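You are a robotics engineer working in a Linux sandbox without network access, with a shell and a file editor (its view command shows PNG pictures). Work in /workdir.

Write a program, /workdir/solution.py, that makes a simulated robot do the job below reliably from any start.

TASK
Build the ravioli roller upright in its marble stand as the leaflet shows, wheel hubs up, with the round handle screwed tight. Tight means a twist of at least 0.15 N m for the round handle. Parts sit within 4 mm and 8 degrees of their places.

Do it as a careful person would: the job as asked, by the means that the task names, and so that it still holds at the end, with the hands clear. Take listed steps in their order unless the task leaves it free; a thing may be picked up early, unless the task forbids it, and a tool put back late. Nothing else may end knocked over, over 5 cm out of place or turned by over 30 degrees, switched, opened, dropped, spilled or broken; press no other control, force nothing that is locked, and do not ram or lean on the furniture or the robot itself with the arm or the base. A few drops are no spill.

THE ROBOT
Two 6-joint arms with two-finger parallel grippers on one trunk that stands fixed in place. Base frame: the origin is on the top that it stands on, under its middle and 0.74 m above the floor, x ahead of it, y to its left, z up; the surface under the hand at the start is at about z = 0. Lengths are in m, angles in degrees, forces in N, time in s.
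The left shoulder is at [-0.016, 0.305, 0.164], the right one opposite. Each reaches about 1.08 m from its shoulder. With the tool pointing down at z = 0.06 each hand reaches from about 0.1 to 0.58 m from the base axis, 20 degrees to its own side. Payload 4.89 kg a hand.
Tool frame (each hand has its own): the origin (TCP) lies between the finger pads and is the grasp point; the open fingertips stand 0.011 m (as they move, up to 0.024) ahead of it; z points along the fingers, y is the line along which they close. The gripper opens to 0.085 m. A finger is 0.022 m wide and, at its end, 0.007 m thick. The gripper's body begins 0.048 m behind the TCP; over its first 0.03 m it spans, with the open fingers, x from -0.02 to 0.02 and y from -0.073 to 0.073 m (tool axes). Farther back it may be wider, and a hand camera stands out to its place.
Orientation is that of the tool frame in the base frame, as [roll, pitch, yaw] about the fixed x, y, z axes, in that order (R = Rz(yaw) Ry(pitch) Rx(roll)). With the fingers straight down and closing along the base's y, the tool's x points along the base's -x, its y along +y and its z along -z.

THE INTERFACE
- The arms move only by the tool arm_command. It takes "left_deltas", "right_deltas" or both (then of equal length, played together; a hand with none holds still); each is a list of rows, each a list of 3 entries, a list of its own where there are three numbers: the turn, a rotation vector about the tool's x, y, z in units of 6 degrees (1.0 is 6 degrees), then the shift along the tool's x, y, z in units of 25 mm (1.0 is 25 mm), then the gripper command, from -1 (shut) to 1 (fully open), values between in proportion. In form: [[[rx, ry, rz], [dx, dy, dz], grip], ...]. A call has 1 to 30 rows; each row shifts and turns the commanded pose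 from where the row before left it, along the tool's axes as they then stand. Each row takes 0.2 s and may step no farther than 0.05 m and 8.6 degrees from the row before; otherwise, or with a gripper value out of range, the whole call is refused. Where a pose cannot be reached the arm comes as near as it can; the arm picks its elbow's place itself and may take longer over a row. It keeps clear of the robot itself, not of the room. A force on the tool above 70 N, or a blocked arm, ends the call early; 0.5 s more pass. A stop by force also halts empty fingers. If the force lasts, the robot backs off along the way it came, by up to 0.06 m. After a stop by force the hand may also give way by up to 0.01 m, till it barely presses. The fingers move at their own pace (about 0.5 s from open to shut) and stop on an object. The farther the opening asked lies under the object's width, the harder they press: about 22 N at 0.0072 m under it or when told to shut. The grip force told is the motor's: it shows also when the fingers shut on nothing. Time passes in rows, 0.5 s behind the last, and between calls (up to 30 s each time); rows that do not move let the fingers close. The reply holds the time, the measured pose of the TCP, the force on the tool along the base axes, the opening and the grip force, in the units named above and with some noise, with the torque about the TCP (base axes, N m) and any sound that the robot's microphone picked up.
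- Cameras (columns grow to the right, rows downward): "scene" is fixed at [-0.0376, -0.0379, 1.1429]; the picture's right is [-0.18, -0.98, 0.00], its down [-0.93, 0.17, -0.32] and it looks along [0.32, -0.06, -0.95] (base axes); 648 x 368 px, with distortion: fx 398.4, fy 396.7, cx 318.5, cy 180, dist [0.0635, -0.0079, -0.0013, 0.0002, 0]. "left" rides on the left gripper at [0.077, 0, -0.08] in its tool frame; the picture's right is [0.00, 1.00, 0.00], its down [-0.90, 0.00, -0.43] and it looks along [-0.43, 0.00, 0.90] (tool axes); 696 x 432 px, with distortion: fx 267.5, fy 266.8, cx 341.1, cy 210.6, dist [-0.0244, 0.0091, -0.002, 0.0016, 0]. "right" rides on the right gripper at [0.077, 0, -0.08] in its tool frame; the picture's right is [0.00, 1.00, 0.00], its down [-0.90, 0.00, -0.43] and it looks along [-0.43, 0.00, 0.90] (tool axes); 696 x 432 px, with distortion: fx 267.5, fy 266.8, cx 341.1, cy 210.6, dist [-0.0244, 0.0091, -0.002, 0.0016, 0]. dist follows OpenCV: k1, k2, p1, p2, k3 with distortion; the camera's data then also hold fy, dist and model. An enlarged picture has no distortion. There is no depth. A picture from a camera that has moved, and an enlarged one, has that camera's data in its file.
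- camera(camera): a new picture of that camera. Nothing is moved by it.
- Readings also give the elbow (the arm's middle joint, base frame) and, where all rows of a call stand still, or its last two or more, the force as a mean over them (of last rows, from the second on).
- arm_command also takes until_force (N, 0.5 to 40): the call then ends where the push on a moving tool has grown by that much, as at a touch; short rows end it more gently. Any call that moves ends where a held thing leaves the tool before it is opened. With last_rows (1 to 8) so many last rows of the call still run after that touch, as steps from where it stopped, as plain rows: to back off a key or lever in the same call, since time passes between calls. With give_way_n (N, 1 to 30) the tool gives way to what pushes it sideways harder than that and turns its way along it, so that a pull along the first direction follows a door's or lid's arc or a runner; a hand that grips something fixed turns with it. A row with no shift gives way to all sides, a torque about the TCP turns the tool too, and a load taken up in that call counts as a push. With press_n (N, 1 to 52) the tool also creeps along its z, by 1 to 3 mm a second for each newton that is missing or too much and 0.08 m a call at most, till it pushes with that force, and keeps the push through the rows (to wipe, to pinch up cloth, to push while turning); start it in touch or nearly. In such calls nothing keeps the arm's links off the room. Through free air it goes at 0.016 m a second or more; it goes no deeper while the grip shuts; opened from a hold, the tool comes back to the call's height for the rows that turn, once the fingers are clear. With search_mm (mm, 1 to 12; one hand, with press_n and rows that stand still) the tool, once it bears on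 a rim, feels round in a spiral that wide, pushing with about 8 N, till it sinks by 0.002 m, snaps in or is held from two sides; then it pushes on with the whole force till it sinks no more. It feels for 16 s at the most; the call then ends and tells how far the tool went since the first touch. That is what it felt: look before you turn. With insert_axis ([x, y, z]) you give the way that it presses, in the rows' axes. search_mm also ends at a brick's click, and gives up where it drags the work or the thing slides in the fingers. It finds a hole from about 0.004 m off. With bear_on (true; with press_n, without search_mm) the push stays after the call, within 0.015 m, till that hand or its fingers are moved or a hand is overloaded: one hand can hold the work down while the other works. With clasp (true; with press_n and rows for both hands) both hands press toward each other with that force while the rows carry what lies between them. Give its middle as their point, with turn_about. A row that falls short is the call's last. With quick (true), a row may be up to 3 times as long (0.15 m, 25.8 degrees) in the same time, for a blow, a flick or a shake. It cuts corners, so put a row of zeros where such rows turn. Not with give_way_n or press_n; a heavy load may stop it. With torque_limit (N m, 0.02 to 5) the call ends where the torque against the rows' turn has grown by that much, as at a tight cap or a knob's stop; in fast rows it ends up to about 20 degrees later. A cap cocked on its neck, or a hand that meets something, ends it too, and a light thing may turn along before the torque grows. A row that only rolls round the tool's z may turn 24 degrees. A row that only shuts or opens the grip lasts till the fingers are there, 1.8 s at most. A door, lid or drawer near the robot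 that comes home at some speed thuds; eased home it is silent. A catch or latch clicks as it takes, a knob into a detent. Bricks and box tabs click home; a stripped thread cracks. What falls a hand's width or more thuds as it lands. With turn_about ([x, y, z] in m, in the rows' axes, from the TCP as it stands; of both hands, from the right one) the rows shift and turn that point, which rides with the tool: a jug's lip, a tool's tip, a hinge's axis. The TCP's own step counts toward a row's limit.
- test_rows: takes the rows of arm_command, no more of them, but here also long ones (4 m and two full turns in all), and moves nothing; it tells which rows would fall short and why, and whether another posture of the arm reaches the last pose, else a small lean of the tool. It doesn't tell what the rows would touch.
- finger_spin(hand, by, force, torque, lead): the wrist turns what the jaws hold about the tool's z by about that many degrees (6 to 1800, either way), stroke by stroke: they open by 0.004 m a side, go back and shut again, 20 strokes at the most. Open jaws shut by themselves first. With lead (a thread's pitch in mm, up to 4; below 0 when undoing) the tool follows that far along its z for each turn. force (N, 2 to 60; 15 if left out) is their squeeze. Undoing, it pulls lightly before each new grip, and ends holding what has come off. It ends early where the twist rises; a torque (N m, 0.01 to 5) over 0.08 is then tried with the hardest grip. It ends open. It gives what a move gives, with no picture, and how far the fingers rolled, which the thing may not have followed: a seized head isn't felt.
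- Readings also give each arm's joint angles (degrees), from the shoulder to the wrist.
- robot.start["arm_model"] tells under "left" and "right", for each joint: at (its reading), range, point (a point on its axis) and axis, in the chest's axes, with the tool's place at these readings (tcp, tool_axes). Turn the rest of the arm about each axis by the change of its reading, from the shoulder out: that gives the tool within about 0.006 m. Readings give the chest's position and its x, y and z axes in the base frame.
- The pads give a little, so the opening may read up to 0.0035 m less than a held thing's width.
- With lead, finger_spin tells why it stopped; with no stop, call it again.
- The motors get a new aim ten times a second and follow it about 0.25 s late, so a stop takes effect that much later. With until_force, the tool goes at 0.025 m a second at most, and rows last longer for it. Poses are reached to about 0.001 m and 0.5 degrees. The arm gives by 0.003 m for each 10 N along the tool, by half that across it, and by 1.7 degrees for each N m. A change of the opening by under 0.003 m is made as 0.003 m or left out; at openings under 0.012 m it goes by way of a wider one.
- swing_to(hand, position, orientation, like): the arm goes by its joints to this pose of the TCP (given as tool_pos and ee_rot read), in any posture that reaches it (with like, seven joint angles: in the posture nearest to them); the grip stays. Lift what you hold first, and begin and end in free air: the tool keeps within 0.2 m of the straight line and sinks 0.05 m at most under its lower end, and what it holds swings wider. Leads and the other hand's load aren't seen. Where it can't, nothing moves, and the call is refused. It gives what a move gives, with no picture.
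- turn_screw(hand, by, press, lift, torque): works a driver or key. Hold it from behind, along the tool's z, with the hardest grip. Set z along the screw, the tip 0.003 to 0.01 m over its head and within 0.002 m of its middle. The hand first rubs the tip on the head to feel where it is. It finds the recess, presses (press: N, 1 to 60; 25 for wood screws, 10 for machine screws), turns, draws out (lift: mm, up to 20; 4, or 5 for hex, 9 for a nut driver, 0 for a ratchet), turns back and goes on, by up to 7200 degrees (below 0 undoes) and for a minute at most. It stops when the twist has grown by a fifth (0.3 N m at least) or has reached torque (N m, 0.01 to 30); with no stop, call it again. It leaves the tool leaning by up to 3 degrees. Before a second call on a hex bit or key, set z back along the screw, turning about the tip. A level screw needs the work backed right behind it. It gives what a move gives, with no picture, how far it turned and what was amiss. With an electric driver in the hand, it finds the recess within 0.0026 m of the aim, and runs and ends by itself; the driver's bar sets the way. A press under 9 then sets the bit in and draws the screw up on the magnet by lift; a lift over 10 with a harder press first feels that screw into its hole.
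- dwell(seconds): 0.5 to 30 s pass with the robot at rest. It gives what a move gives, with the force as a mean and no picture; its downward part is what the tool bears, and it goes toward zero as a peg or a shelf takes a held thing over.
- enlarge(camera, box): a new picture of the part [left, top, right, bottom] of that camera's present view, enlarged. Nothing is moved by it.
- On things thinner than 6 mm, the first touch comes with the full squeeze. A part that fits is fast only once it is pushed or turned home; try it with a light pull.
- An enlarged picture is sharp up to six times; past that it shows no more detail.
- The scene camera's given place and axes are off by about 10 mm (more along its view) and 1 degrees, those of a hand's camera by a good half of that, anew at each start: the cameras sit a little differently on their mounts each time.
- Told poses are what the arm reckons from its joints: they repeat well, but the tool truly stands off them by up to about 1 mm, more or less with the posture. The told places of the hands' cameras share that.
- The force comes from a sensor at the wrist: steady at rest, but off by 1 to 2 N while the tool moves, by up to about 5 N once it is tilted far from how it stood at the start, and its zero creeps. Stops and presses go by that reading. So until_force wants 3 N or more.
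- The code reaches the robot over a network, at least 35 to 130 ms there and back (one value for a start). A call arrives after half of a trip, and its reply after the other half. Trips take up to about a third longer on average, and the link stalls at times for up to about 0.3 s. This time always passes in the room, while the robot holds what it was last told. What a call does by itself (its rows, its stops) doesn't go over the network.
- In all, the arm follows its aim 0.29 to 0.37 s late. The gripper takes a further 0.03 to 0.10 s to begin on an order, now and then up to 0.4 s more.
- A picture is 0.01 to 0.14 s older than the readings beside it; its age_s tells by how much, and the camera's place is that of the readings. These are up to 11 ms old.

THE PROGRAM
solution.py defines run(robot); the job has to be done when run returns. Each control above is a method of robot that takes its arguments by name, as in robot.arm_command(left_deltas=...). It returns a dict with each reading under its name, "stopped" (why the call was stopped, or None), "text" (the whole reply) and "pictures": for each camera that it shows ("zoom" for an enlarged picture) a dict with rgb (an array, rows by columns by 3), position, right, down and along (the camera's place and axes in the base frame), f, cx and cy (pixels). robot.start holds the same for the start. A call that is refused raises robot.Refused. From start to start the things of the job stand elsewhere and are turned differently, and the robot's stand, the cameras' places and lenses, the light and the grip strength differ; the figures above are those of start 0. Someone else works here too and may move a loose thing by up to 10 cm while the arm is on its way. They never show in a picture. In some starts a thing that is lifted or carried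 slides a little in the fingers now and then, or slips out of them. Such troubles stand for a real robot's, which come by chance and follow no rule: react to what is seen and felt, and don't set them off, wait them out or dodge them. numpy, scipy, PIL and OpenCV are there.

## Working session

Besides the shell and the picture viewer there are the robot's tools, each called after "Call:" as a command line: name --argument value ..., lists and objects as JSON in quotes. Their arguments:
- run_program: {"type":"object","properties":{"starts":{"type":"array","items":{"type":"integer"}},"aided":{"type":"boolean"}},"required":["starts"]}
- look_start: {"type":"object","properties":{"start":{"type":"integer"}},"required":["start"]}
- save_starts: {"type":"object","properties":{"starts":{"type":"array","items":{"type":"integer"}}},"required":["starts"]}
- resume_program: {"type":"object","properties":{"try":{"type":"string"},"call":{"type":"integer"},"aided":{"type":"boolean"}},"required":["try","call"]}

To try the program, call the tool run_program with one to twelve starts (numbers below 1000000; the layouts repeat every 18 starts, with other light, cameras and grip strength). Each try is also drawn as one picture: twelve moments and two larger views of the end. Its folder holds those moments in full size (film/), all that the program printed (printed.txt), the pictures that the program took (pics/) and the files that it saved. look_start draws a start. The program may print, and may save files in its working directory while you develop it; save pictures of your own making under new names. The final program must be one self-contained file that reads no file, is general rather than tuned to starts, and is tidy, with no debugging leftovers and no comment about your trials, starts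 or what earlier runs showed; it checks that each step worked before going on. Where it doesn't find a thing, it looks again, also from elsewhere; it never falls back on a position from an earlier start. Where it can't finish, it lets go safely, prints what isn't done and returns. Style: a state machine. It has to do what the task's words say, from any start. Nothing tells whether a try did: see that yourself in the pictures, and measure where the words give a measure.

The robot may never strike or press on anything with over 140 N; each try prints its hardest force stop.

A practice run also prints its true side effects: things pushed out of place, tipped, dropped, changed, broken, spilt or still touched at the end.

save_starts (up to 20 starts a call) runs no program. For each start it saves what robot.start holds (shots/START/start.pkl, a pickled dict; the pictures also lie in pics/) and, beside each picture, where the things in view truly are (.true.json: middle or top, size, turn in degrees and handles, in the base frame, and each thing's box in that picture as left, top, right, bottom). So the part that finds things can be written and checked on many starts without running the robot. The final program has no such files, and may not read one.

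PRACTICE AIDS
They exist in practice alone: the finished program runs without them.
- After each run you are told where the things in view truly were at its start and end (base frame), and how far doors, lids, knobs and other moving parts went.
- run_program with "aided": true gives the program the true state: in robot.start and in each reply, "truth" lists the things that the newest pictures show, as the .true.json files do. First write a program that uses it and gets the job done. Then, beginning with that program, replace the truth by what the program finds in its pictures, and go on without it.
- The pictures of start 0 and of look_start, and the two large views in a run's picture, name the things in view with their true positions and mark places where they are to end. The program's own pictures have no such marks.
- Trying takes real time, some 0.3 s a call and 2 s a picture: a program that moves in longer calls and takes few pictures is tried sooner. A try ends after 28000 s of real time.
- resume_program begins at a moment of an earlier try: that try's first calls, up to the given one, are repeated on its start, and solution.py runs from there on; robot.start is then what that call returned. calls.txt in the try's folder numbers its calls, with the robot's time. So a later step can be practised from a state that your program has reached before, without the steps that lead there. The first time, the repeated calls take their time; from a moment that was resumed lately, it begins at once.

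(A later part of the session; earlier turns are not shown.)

```bash
cd /workdir && sed -n 1440,1991p solution.py
```

```text
            note(scene, part)
        elif np.percentile(close.sample(close.colours[0], (point + grid(0.005, MM))[None]), 80) > 0.3:
            scene.clutter = [solid for solid in scene.clutter if np.linalg.norm((solid.pose.p - point)[:2]) > 0.01]
            scene.clutter.append(Solid(Pose(point - UP * 0.01), (radius + 0.004, radius + 0.012)))


# ---------------------------------------------------------------- measuring before a part is put in place

def fit_held(view, part, opening):
    """The pose of a held part, found near where it should be, or None."""
    tool, figure = view.tool, FIGURES[part.kind]
    pads = tool.apply([0, 0, fingertip(opening)])
    best, best_score = None, 0.43
    for reach, tilts in ((0.003, (0,)), (0.012, range(-24, 25, 6))):
        poses = [Pose(pads, about(tool.R[:, 1], tilt)) @ part.pose.shifted(-pads) for tilt in tilts]
        for guess in search([view], figure, poses, grid(reach, 0.0006, tool.R.T[::2]), 0.0005)[:3]:
            fit = refine([view], figure, guess, pads, (3, 0.5, 3, 1, 5, 0.7), 0.0015, tool.R)
            score = edge_score([view], figure, fit)
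            if score > best_score + 0.02:
                best, best_score = fit, score
        if best_score > 0.6:
            break
    return best


def measure_held(arm):
    """Finds out how the part sits between the fingers; tells whether that is about as it was thought to."""
    arm.rest()
    part = Part(arm.held.kind, arm.pose @ arm.in_hand)
    view = arm.look(part.middle, 0.045 if part.kind in ("axle", "handle") else 0.034, [arm.held])
    pose = fit_held(view, part, arm.opening)
    if pose is None:
        raise Setback(f"the {part.shape.name} can't be made out between the fingers")
    arm.in_hand = arm.pose.inverse() @ pose
    return np.less(pose.gap(part.pose), (0.0025, 2)).all()


def line_of_sight(arm, sight):
    """The camera's ray through a point, in the tool frame, kept well inside the picture's edge under the held part."""
    outline = arm.mount.local(arm.in_hand.apply(FIGURES[arm.held.kind].bulk))
    part_edge = (outline[:, 1] / outline[:, 2]).max()
    picture_edge = (len(arm.lens["rgb"]) - arm.lens["cy"]) / arm.lens["f"]
    x, y, z = arm.mount.local(sight)
    return arm.mount.R @ [x / z, min(y / z, (part_edge + picture_edge) / 2), 1]


def locate_tip(view, guess):
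    """Where the tip of the rod is, or None."""
    view.screens = []
    tip = search([view], TIP_FIGURE, [Pose(guess)], grid(0.01, 0.0002), 0.00015)[0]
    tip = refine([view], TIP_FIGURE, tip, tip.p, (2, 2, 0.01, 0.01, 0.01, 0.01), 0.0006)
    whole = view.shows(tip.apply(ring(ROD_RADIUS, 0))).all()
    return tip.p if whole and edge_score([view], TIP_FIGURE, tip) > 0.42 else None


def side_postures(arm, part):
    """Postures from which the camera sees a part on the roller from the side, from well apart, the nearest first."""
    poses = []
    for azimuth in AZIMUTHS[::3]:
        R = tool_axes(azimuth, 70)
        poses.append(Pose(part.middle - R @ CAMERA_MOUNT.apply([0, 0, 0.2]), R))
    joints = inverse(arm.hand, poses)
    joints = joints[clearance(arm.hand, joints, hand_spheres(FULL_OPENING), arm.obstacles()) > 0.01]
    return sorted(joints, key=lambda q: joint_distance(q, arm.joints))


def locate_on_rod(view, part):
    """The pose of a part that should be on the roller, found at about its height, or None."""
    figure = FIGURES[part.kind]
    shifts = np.vstack([grid(0.003, 0.001) + UP * rise for rise in np.arange(-0.003, 0.012, 0.001)])
    pose = search([view], figure, [part.pose], shifts, 0.0005)[0]
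    pose = refine([view], figure, pose, pose.p, (1, 1, 3, 0.5, 0.5, 0.01), 0.0015)
    return pose if edge_score([view], figure, pose) > 0.4 else None


# ---------------------------------------------------------------- the job

class State(Enum):
    RAISE_HANDS = auto()
    FIND_STAND = auto()
    CALIBRATE = auto()
    SURVEY = auto()
    CHOOSE = auto()
    APPROACH = auto()
    GRASP = auto()
    SET_DOWN = auto()
    PLANT_AXLE = auto()
    THREAD = auto()
    TIGHTEN = auto()
    CHECK_SEAT = auto()
    UNSCREW = auto()
    RECOVER = auto()
    FINISH = auto()
    END = auto()


# Where the cameras look down from: hand, x, y, height, azimuth.
STATIONS = [("left", 0.42, 0.12, 0.5, 180), ("right", 0.42, -0.16, 0.5, 180), ("right", 0.22, 0.1, 0.5, 180),
            ("left", 0.22, -0.1, 0.5, 180), ("left", 0.3, 0.25, 0.42, 120), ("right", 0.3, -0.25, 0.42, 240),
            ("right", 0.46, -0.45, 0.5, 180), ("left", 0.46, 0.45, 0.5, 180), ("left", 0.1, 0.15, 0.4, 215),
            ("right", 0.1, -0.15, 0.4, 145)]
SIDESTEPS = [np.zeros(3)] * 2 + [about(UP, azimuth) @ [0.0015, 0, 0] for azimuth in range(0, 720, 144)]
SIGHT_PAST_BODY = np.array([0, 0, -0.032])          # points in the tool frame on free lines of sight
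SIGHT_PAST_HANDLE = np.array([0.058, 0, 0.02])
SEAT_PLAY = 0.0025          # as felt
SEEN_PLAY = 0.004           # as seen from the side
MOST_MISSES = 5             # with one grip
MOST_SETBACKS = 14          # for one part
MOST_STATES = 90            # for one part
TIGHTENING_TORQUE = 0.25


class Job:
    """Each state is the method of its name. It returns the next state, or raises Setback."""

    def __init__(self, robot):
        self.scene = Scene(robot.start["pictures"]["scene"]["position"])
        readings = dict(robot.start)
        self.arms = [Arm(robot, hand, self.scene, readings) for hand in HANDS]
        self.arms[0].other, self.arms[1].other = self.arms[::-1]
        self.errors = (Setback, robot.Refused, ValueError, LookupError, cv2.error)
        self.arm = self.arms[0]     # the one at work
        self.pick = None            # how the present part is taken
        self.spot = None            # where it is to be set down, if not on the roller
        self.place = None           # where the hand is putting it, as long as the hand is not clear of there
        self.unseen = Counter()     # the parts that the last survey did not find
        self.tight = False
        self.setbacks = self.states = self.misses = self.misses_at_grasp = 0

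    def run(self):
        state = State.RAISE_HANDS
        while state is not State.END:
            self.states += 1
            if self.setbacks > MOST_SETBACKS or self.states > MOST_STATES:
                state = State.FINISH
            try:
                state = getattr(self, state.name.lower())()
            except self.errors as setback:
                self.note_setback(setback)
                if state in (State.APPROACH, State.GRASP):
                    self.arm.failed_grasps.append(self.pick.tool)
                state = State.RECOVER

    def note_setback(self, reason):
        print(f"Setback: {reason}")
        self.setbacks += 1

    def forget_failures(self):
        for arm in self.arms:
            arm.failed_grasps.clear()

    @property
    def due(self):
        """The kind of part that comes next."""
        return LEAFLET[len(self.scene.built)]

    def missing(self):
        return Counter(LEAFLET[len(self.scene.built):]) - Counter(part.kind for part in self.scene.loose)

    def next_state(self):
        if len(self.scene.built) == len(LEAFLET):
            return State.FINISH
        if self.scene.unchecked:
            return State.CHECK_SEAT
        if self.scene.stand is None:
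            return State.FIND_STAND
        if not all(arm.calibrated for arm in self.arms):
            return State.CALIBRATE
        if self.arm.held is None:
            return State.SURVEY if self.missing() - self.unseen else State.CHOOSE
        if self.spot:
            return State.SET_DOWN
        return State.PLANT_AXLE if self.due == "axle" else State.THREAD

    # ------------------------------------------------------------ looking round

    def stations(self):
        """Brings a camera to one station after the other, beginning elsewhere after each setback."""
        start = self.setbacks % 4
        for hand, x, y, height, azimuth in STATIONS[start:] + STATIONS[:start]:
            arm = self.arms[HANDS.index(hand)]
            joints = inverse(hand, [looking_down((x, y), height, azimuth)])[0]
            if not arm.held and clearance(hand, joints, hand_spheres(FULL_OPENING), arm.obstacles())[0] > 0.005:
                arm.travel(joints)
                arm.grip(FULL_OPENING)
                view = arm.look(without=[self.scene.stand, *self.scene.built])
                arm.white = view.white = white_of(view.rgb)
                yield arm, view

    def raise_hands(self):
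        for arm in self.arms:
            raised = Pose([*arm.pose.p[:2], max(arm.pose.p[2], 0.40)], arm.pose.R)
            arm.straight(raised, 0.04)
            arm.straight(raised.shifted(-EYE[0] * max(raised.p[0] - 0.48, 0)), 0.04)
        return State.FIND_STAND

    def find_stand(self):
        scene = self.scene
        for arm, view in self.stations():
            board = locate_board(view)
            stand = board and locate_stand(view, board)
            if stand:
                scene.set_board(board)
                scene.set_stand(stand)
                if arm.calibrated and not scene.built:
                    scene.set_stand(refit(self.stand_views(arm), STAND_FIGURE, stand, 0.01) or stand)
                return self.next_state()
        raise Setback("the stand is not to be seen")

    def stand_views(self, arm):
        views = []
        for joints in calibration_postures(arm):
            arm.travel(joints)
            arm.rest()
            views.append(arm.look(self.scene.stand.p + UP * STAND_TOP, 0.085, [self.scene.stand]))
        return views

    def calibrate(self):
        scene = self.scene
        arm = next(arm for arm in self.arms if not arm.calibrated)
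        views = self.stand_views(arm)
        mount = fit_mount(views, scene.stand, arm.mount)
        for view in views:
            view.camera = view.tool @ (mount or arm.mount)
        stand = mount and refit(views, STAND_FIGURE, scene.stand, 0.02)
        if not stand:
            self.note_setback(f"the {arm.hand} camera's views of the stand do not agree")
            return State.FIND_STAND
        arm.mount, arm.calibrated = mount, True
        scene.set_stand(stand)
        return self.next_state()

    def survey(self):
        scene = self.scene
        for count, (arm, view) in enumerate(self.stations(), 1):
            if not scene.surveyed:
                scene.set_board(refit([view], BOARD_FIGURE, scene.board, 0.025) or scene.board)
            if edge_score([view], STAND_FIGURE, scene.stand) < 0.3:
                scene.set_stand(locate_stand(view, scene.board) or scene.stand)
            scan(arm)
            if not self.missing() and (scene.surveyed or count >= 2):
                break
        scene.surveyed, self.unseen = True, self.missing()
        if any(part.kind == self.due for part in scene.loose):
            return State.CHOOSE
        self.note_setback(f"no {SHAPES[self.due].name} lies in sight")
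        return State.CHECK_SEAT

    # ------------------------------------------------------------ taking a part

    def choose(self):
        """Plans to build a part in, else to stage it, else to clear a neighbour out of its way."""
        parts = [part for part in self.scene.loose if part.kind == self.due]
        if not parts:
            return State.SURVEY
        picks = [pick for pick in (building_pick(self.arms, part) for part in parts) if pick]
        if picks:
            self.pick, self.spot = min(picks, key=lambda pick: pick.cost), None
            return State.APPROACH
        gaps = {other: min(np.linalg.norm(other.middle - part.middle) for part in parts) for other in self.scene.loose}
        for part in sorted((other for other in gaps if gaps[other] < 0.12), key=gaps.get):
            plan = staging_plan(self.arms, part)
            if plan:
                self.pick, self.spot = plan
                return State.APPROACH
        for part in parts:
            self.scene.loose.remove(part)
            forget_clutter(self.scene, part, 0.06)
        self.forget_failures()
        raise Setback(f"the {parts[0].shape.name} can't be taken where it is")

    def approach(self):
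        """Goes near the part and looks at it and at its neighbours once more."""
        scene, pick = self.scene, self.pick
        arm = self.arm = pick.arm
        arm.grip(pick.grip.width + FINGER_PLAY)
        middle, views = pick.part.middle, []
        second = second_posture(arm, pick.joints, pick.part) if pick.part.kind == "wheel" else None
        for joints in [pick.joints] if second is None else [second, pick.joints]:
            arm.travel(joints)
            arm.rest()
            views.insert(0, arm.look(middle, 0.05, [pick.part]))
        scene.loose.remove(pick.part)
        part = identify(views[0], middle, scene, pick.part)
        if part and part.kind == "wheel":
            part = fit_wheel(views, part, scene)
        if part:
            note(scene, part)
        scan(arm, middle)
        if part not in scene.loose or part.kind != pick.part.kind:
            raise Setback(f"the {pick.part.shape.name} is not where it was")
        picks = [new for new in find_picks([arm], part, [pick.grip]) if new.way_in @ pick.way_in > 0.97
                 and np.less(new.tool.gap(pick.tool), (0.012, 12)).all()]
        if not picks:
            return State.CHOOSE
        self.pick = picks[0]
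        return State.GRASP

    def grasp(self):
        arm, pick = self.arm, self.pick
        above = pick.tool.shifted(pick.way_in * APPROACH)
        arm.straight(above)
        arm.settle(pick.tool.shifted(pick.way_in * 0.03))
        arm.feel(pick.tool)
        if arm.pose.gap(pick.tool)[0] < 0.002:
            arm.settle(pick.tool)
            arm.grip(0)
        if not arm.has_hold(pick.grip.width):
            arm.grip(pick.grip.width + FINGER_PLAY)
            arm.straight(above)
            raise Setback(f"the fingers did not close on the {pick.part.shape.name}")
        arm.held, arm.in_hand, self.misses_at_grasp = pick.part, pick.grip.in_hand, self.misses
        self.scene.loose.remove(pick.part)
        arm.straight(above, 0.012)
        self.check_hold()
        return self.next_state()

    def check_hold(self):
        if not self.arm.has_hold(self.pick.grip.width):
            raise Setback(f"the {self.pick.part.shape.name} slipped out of the fingers")

    # ------------------------------------------------------------ putting it somewhere

    def held_grip(self):
        return self.pick.grip._replace(in_hand=self.arm.in_hand)

    def any_spot(self):
        """A way to set the held part down: on a free spot, or else back where it was taken."""
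        arm, pick = self.arm, self.pick
        places = (place for easing in EASINGS for place in resting_places(arm, arm.held, self.held_grip(), *easing))
        return next(places, Place(pick.tool @ arm.in_hand, pick.way_in * APPROACH, pick.joints, 0))

    def let_go(self):
        arm = self.arm
        arm.grip(self.pick.grip.width + FINGER_PLAY)
        arm.held = None
        arm.straight(arm.pose.shifted(self.place.way_out), 0.015)
        self.place = None

    def count_built(self):
        self.scene.built.append(Part(self.due, self.scene.seat()))
        self.scene.unchecked = []
        self.setbacks = self.states = self.misses = 0
        self.forget_failures()

    def set_down(self):
        arm, part = self.arm, self.arm.held
        arm.travel(self.spot.joints)
        with suppress(Setback):
            if not measure_held(arm):
                self.spot = self.any_spot()
                return State.SET_DOWN
        self.place = self.spot
        tool = self.spot.target @ arm.in_hand.inverse()
        arm.settle(tool.shifted(UP * 0.02))
        arm.feel(tool.shifted(-UP * 0.014), 4, 0.003)
        self.check_hold()
        if arm.pose.p[2] - tool.p[2] > 0.005 * (1 + self.setbacks):
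            self.scene.clutter.append(Solid(Pose(self.spot.target.p), (0.02, 0.015)))
            self.spot = self.any_spot()
            raise Setback(f"something lies where the {part.shape.name} was to be set down")
        self.scene.loose.append(at_rest(part, self.spot.target))
        self.let_go()
        return State.CHOOSE

    def hover(self, sight):
        """Brings the held part to where the camera sees its place past the sight, and measures it there.

        Returns the way to put it in its place, or None if it sits otherwise in the hand than was planned for.
        """
        arm, part = self.arm, self.arm.held
        places = building_places(arm, part, self.held_grip())
        if not places or self.misses >= self.misses_at_grasp + MOST_MISSES:
            self.spot, self.misses_at_grasp = self.any_spot(), self.misses
            raise Setback(f"the {part.shape.name} can't be put in its place as it is held")
        place = places[self.misses // 2 * 3 % len(places)]
        above = tool_pose(arm.hand, place.joints)
        eye, ray = (above @ arm.mount).p, above.R @ line_of_sight(arm, sight)
        goal = place.target.p * [1, 1, 0] + UP * (STAND_TOP if part.kind == "axle" else TIP_HEIGHT)
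        aside = inverse(arm.hand, [above.shifted(goal - eye - ray * (goal - eye)[2] / ray[2])])[0]
        room = clearance(arm.hand, aside, arm.spheres(), arm.obstacles())[0]
        try:
            arm.travel(aside if room > 0.002 else place.joints)
            return place if measure_held(arm) else None
        except Setback:
            self.misses += 1
            raise

    def feel_in(self, mouth, least, most=np.inf):
        """Lowers the held part's foot through a mouth, where it is to go so deep; a little aside after misses."""
        arm = self.arm
        tool = mouth.shifted(SIDESTEPS[self.misses % len(SIDESTEPS)]) @ arm.in_hand.inverse()
        arm.straight(tool.shifted(UP * HOVER))
        arm.settle(tool.shifted(UP * 0.005))
        arm.feel(tool.shifted(-UP * 0.009), 5, 0.003)
        self.check_hold()
        if not least < tool.p[2] - arm.pose.p[2] < most:
            self.misses += 1
            raise Setback(f"the {arm.held.shape.name} did not go in")
        return tool

    def slide_down(self, tool):
        """Carries a part that has gone in down till it bears on its seat, easing it past what it catches on."""
        arm, seat = self.arm, self.scene.seat().p[2]
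        for attempt in range(8):
            seated = tool.shifted(UP * (seat - (tool @ arm.in_hand).p[2]))
            touched = arm.feel(seated.shifted(-UP * 0.005), 6, 0.007)
            self.check_hold()
            left = arm.pose.p[2] - seated.p[2]
            if touched and abs(left) < SEAT_PLAY:
                return
            if not touched or left < 0.012 or attempt >= 3:
                measure_held(arm)
                left = (arm.pose @ arm.in_hand).p[2] - seat
                seated = tool.shifted(UP * (arm.pose.p[2] - left - tool.p[2]))
                if abs(left) < SEAT_PLAY:
                    return
            if left < 0:
                break
            arm.command([seated.shifted(about(UP, 60 * k) @ [MM * (k < 7), 0, left - 0.0004 * k]) for k in range(1, 8)])
        self.misses += 1
        raise Setback(f"the {arm.held.shape.name} does not come to its seat")

    def plant_axle(self):
        arm, scene = self.arm, self.scene
        place = self.hover(SIGHT_PAST_BODY)
        if place is None:
            return State.PLANT_AXLE
        view = arm.look(scene.stand.p + UP * STAND_TOP, 0.1, [scene.stand])
        if edge_scores([view], STAND_FIGURE, scene.stand, grid(0.002, 0.0005), 0.0005).max() < 0.22:
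            self.misses += 1
            self.note_setback("the stand is not where it was")
            return State.FIND_STAND
        self.place = place
        self.slide_down(self.feel_in(place.target.shifted(UP * (STAND_TOP - SOCKET_FLOOR)), 0.0015))
        self.let_go()
        return State.CHECK_SEAT

    def thread(self):
        arm, scene = self.arm, self.scene
        is_handle = self.due == "handle"
        place = self.hover(SIGHT_PAST_HANDLE if is_handle else SIGHT_PAST_BODY)
        if place is None:
            return State.THREAD
        guess = scene.stand.p + UP * TIP_HEIGHT
        tip = locate_tip(arm.look(guess, 0.016, scene.built), guess)
        if tip is None:
            self.misses += 1
            self.note_setback("the tip of the rod is not where it was")
            return State.FIND_STAND
        self.place = place
        mouth = Pose(tip, place.target.R)
        if is_handle:
            self.feel_in(mouth, 0.002, 0.008)
            return State.TIGHTEN
        self.slide_down(self.feel_in(mouth, 0.004))
        self.count_built()
        self.let_go()
        return self.next_state()

    def tighten(self):
        arm = self.arm
        for _ in range(3):
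            reply = arm.call("finger_spin", hand=arm.hand, by=1440, force=25, torque=TIGHTENING_TORQUE,
                             lead=THREAD_PITCH_MM)
            self.tight = "torque" in (reply["stopped"] or "")
            if self.tight:
                break
        self.let_go()
        return State.CHECK_SEAT

    def check_seat(self):
        """Looks from the side whether the part that is due sits in its place."""
        scene, arm = self.scene, self.arm
        part, found = Part(self.due, scene.seat()), None
        scene.unchecked = [part]
        for joints in side_postures(arm, part)[self.setbacks % 3:][:3]:
            arm.travel(joints)
            arm.grip(FULL_OPENING)
            pose = locate_on_rod(arm.look(part.middle, 0.06, [part, *scene.built[:1]]), part)
            if pose and abs(pose.p[2] - part.pose.p[2]) < SEEN_PLAY and (self.tight or part.kind != "handle"):
                self.count_built()
                return self.next_state()
            found = pose or found
        if found and part.kind == "handle":
            self.note_setback("the round handle is on the rod, but not tight in its place")
            part.pose = found
            return State.UNSCREW
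        scene.unchecked = []
        return self.next_state()

    def unscrew(self):
        """Takes the handle off the rod, so that it can be set on anew."""
        part = self.scene.unchecked[0]
        picks = find_picks(self.arms, part, building_grips(part))
        if not picks:
            raise Setback("the round handle can't be taken off the rod")
        self.pick, self.spot, self.tight = picks[0], None, False
        arm = self.arm = self.pick.arm
        arm.grip(self.pick.grip.width + FINGER_PLAY)
        arm.travel(self.pick.joints)
        self.place = Place(part.pose, UP * APPROACH, self.pick.joints, 0)
        arm.settle(self.pick.tool.shifted(UP * 0.035))
        arm.feel(self.pick.tool)
        for _ in range(4):
            reply = arm.call("finger_spin", hand=arm.hand, by=-1440, force=40, lead=-THREAD_PITCH_MM)
            if "come off" in (reply["stopped"] or ""):
                arm.held, arm.in_hand, arm.asked_opening = part, self.pick.grip.in_hand, 0
                self.scene.unchecked = []
                return State.RECOVER
            if reply["stopped"]:
                break
        raise Setback("the round handle did not come off the rod in the fingers")

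    def recover(self):
        """Gets the hand clear of where it was putting a part, and finds out whether it still has the part."""
        arm = self.arm
        arm.rest()
        if arm.held and arm.has_hold(self.pick.grip.width):
            if self.place:
                height = tool_pose(arm.hand, self.place.joints).p[2]
                arm.straight(arm.pose.shifted(UP * max(height - arm.pose.p[2], 0)), 0.008)
                self.place = None
        elif self.place:
            on_roller = self.place is not self.spot
            self.let_go()
            if on_roller:
                return State.CHECK_SEAT
        else:
            arm.held = None
        return self.next_state()

    def finish(self):
        """Puts down what is held, takes the hands out of the way and tells what is not done."""
        arm = self.arm
        with suppress(*self.errors):
            self.recover()
        for _ in range(3):
            with suppress(*self.errors):
                if arm.held:
                    self.spot = self.any_spot()
                    self.set_down()
        for arm in self.arms:
            with suppress(*self.errors):
                arm.park()
        left = [SHAPES[kind].name for kind in LEAFLET[len(self.scene.built):]]
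        print(f"Not done: still to be fitted are {', '.join(left)}." if left else "The roller is built and tight.")
        return State.END


def run(robot):
    Job(robot).run()
```

```bash
cd /workdir && python3 - <<'E'
from PIL import Image
import glob
d='runs/042_start318/'
a=Image.open(d+'film/00_0s.png').convert('RGB'); b=Image.open(d+'film/11_821s.png').convert('RGB')
print(a.size)
w,h=a.size
box=(int(w*.45),int(h*.35),int(w*.72),int(h*.72))
o=Image.new('RGB',(1500,600))
o.paste(a.crop(box).resize((750,600),Image.LANCZOS),(0,0)); o.paste(b.crop(box).resize((750,600),Image.LANCZOS),(750,0))
o.save('v/b.png')
E
for d in runs/042_*; do echo $d $(grep -c finger_spin $d/calls.txt) $(cmp $d/solution.py solution.py && echo same); done
```

```text
(640, 400)
runs/042_start312 2 same
runs/042_start313 2 same
runs/042_start314 2 same
runs/042_start315 2 same
runs/042_start316 2 same
runs/042_start317 2 same
runs/042_start318 2 same
runs/042_start319 2 same
runs/042_start320 2 same
runs/042_start321 2 same
runs/042_start322 2 same
runs/042_start323 2 same
```

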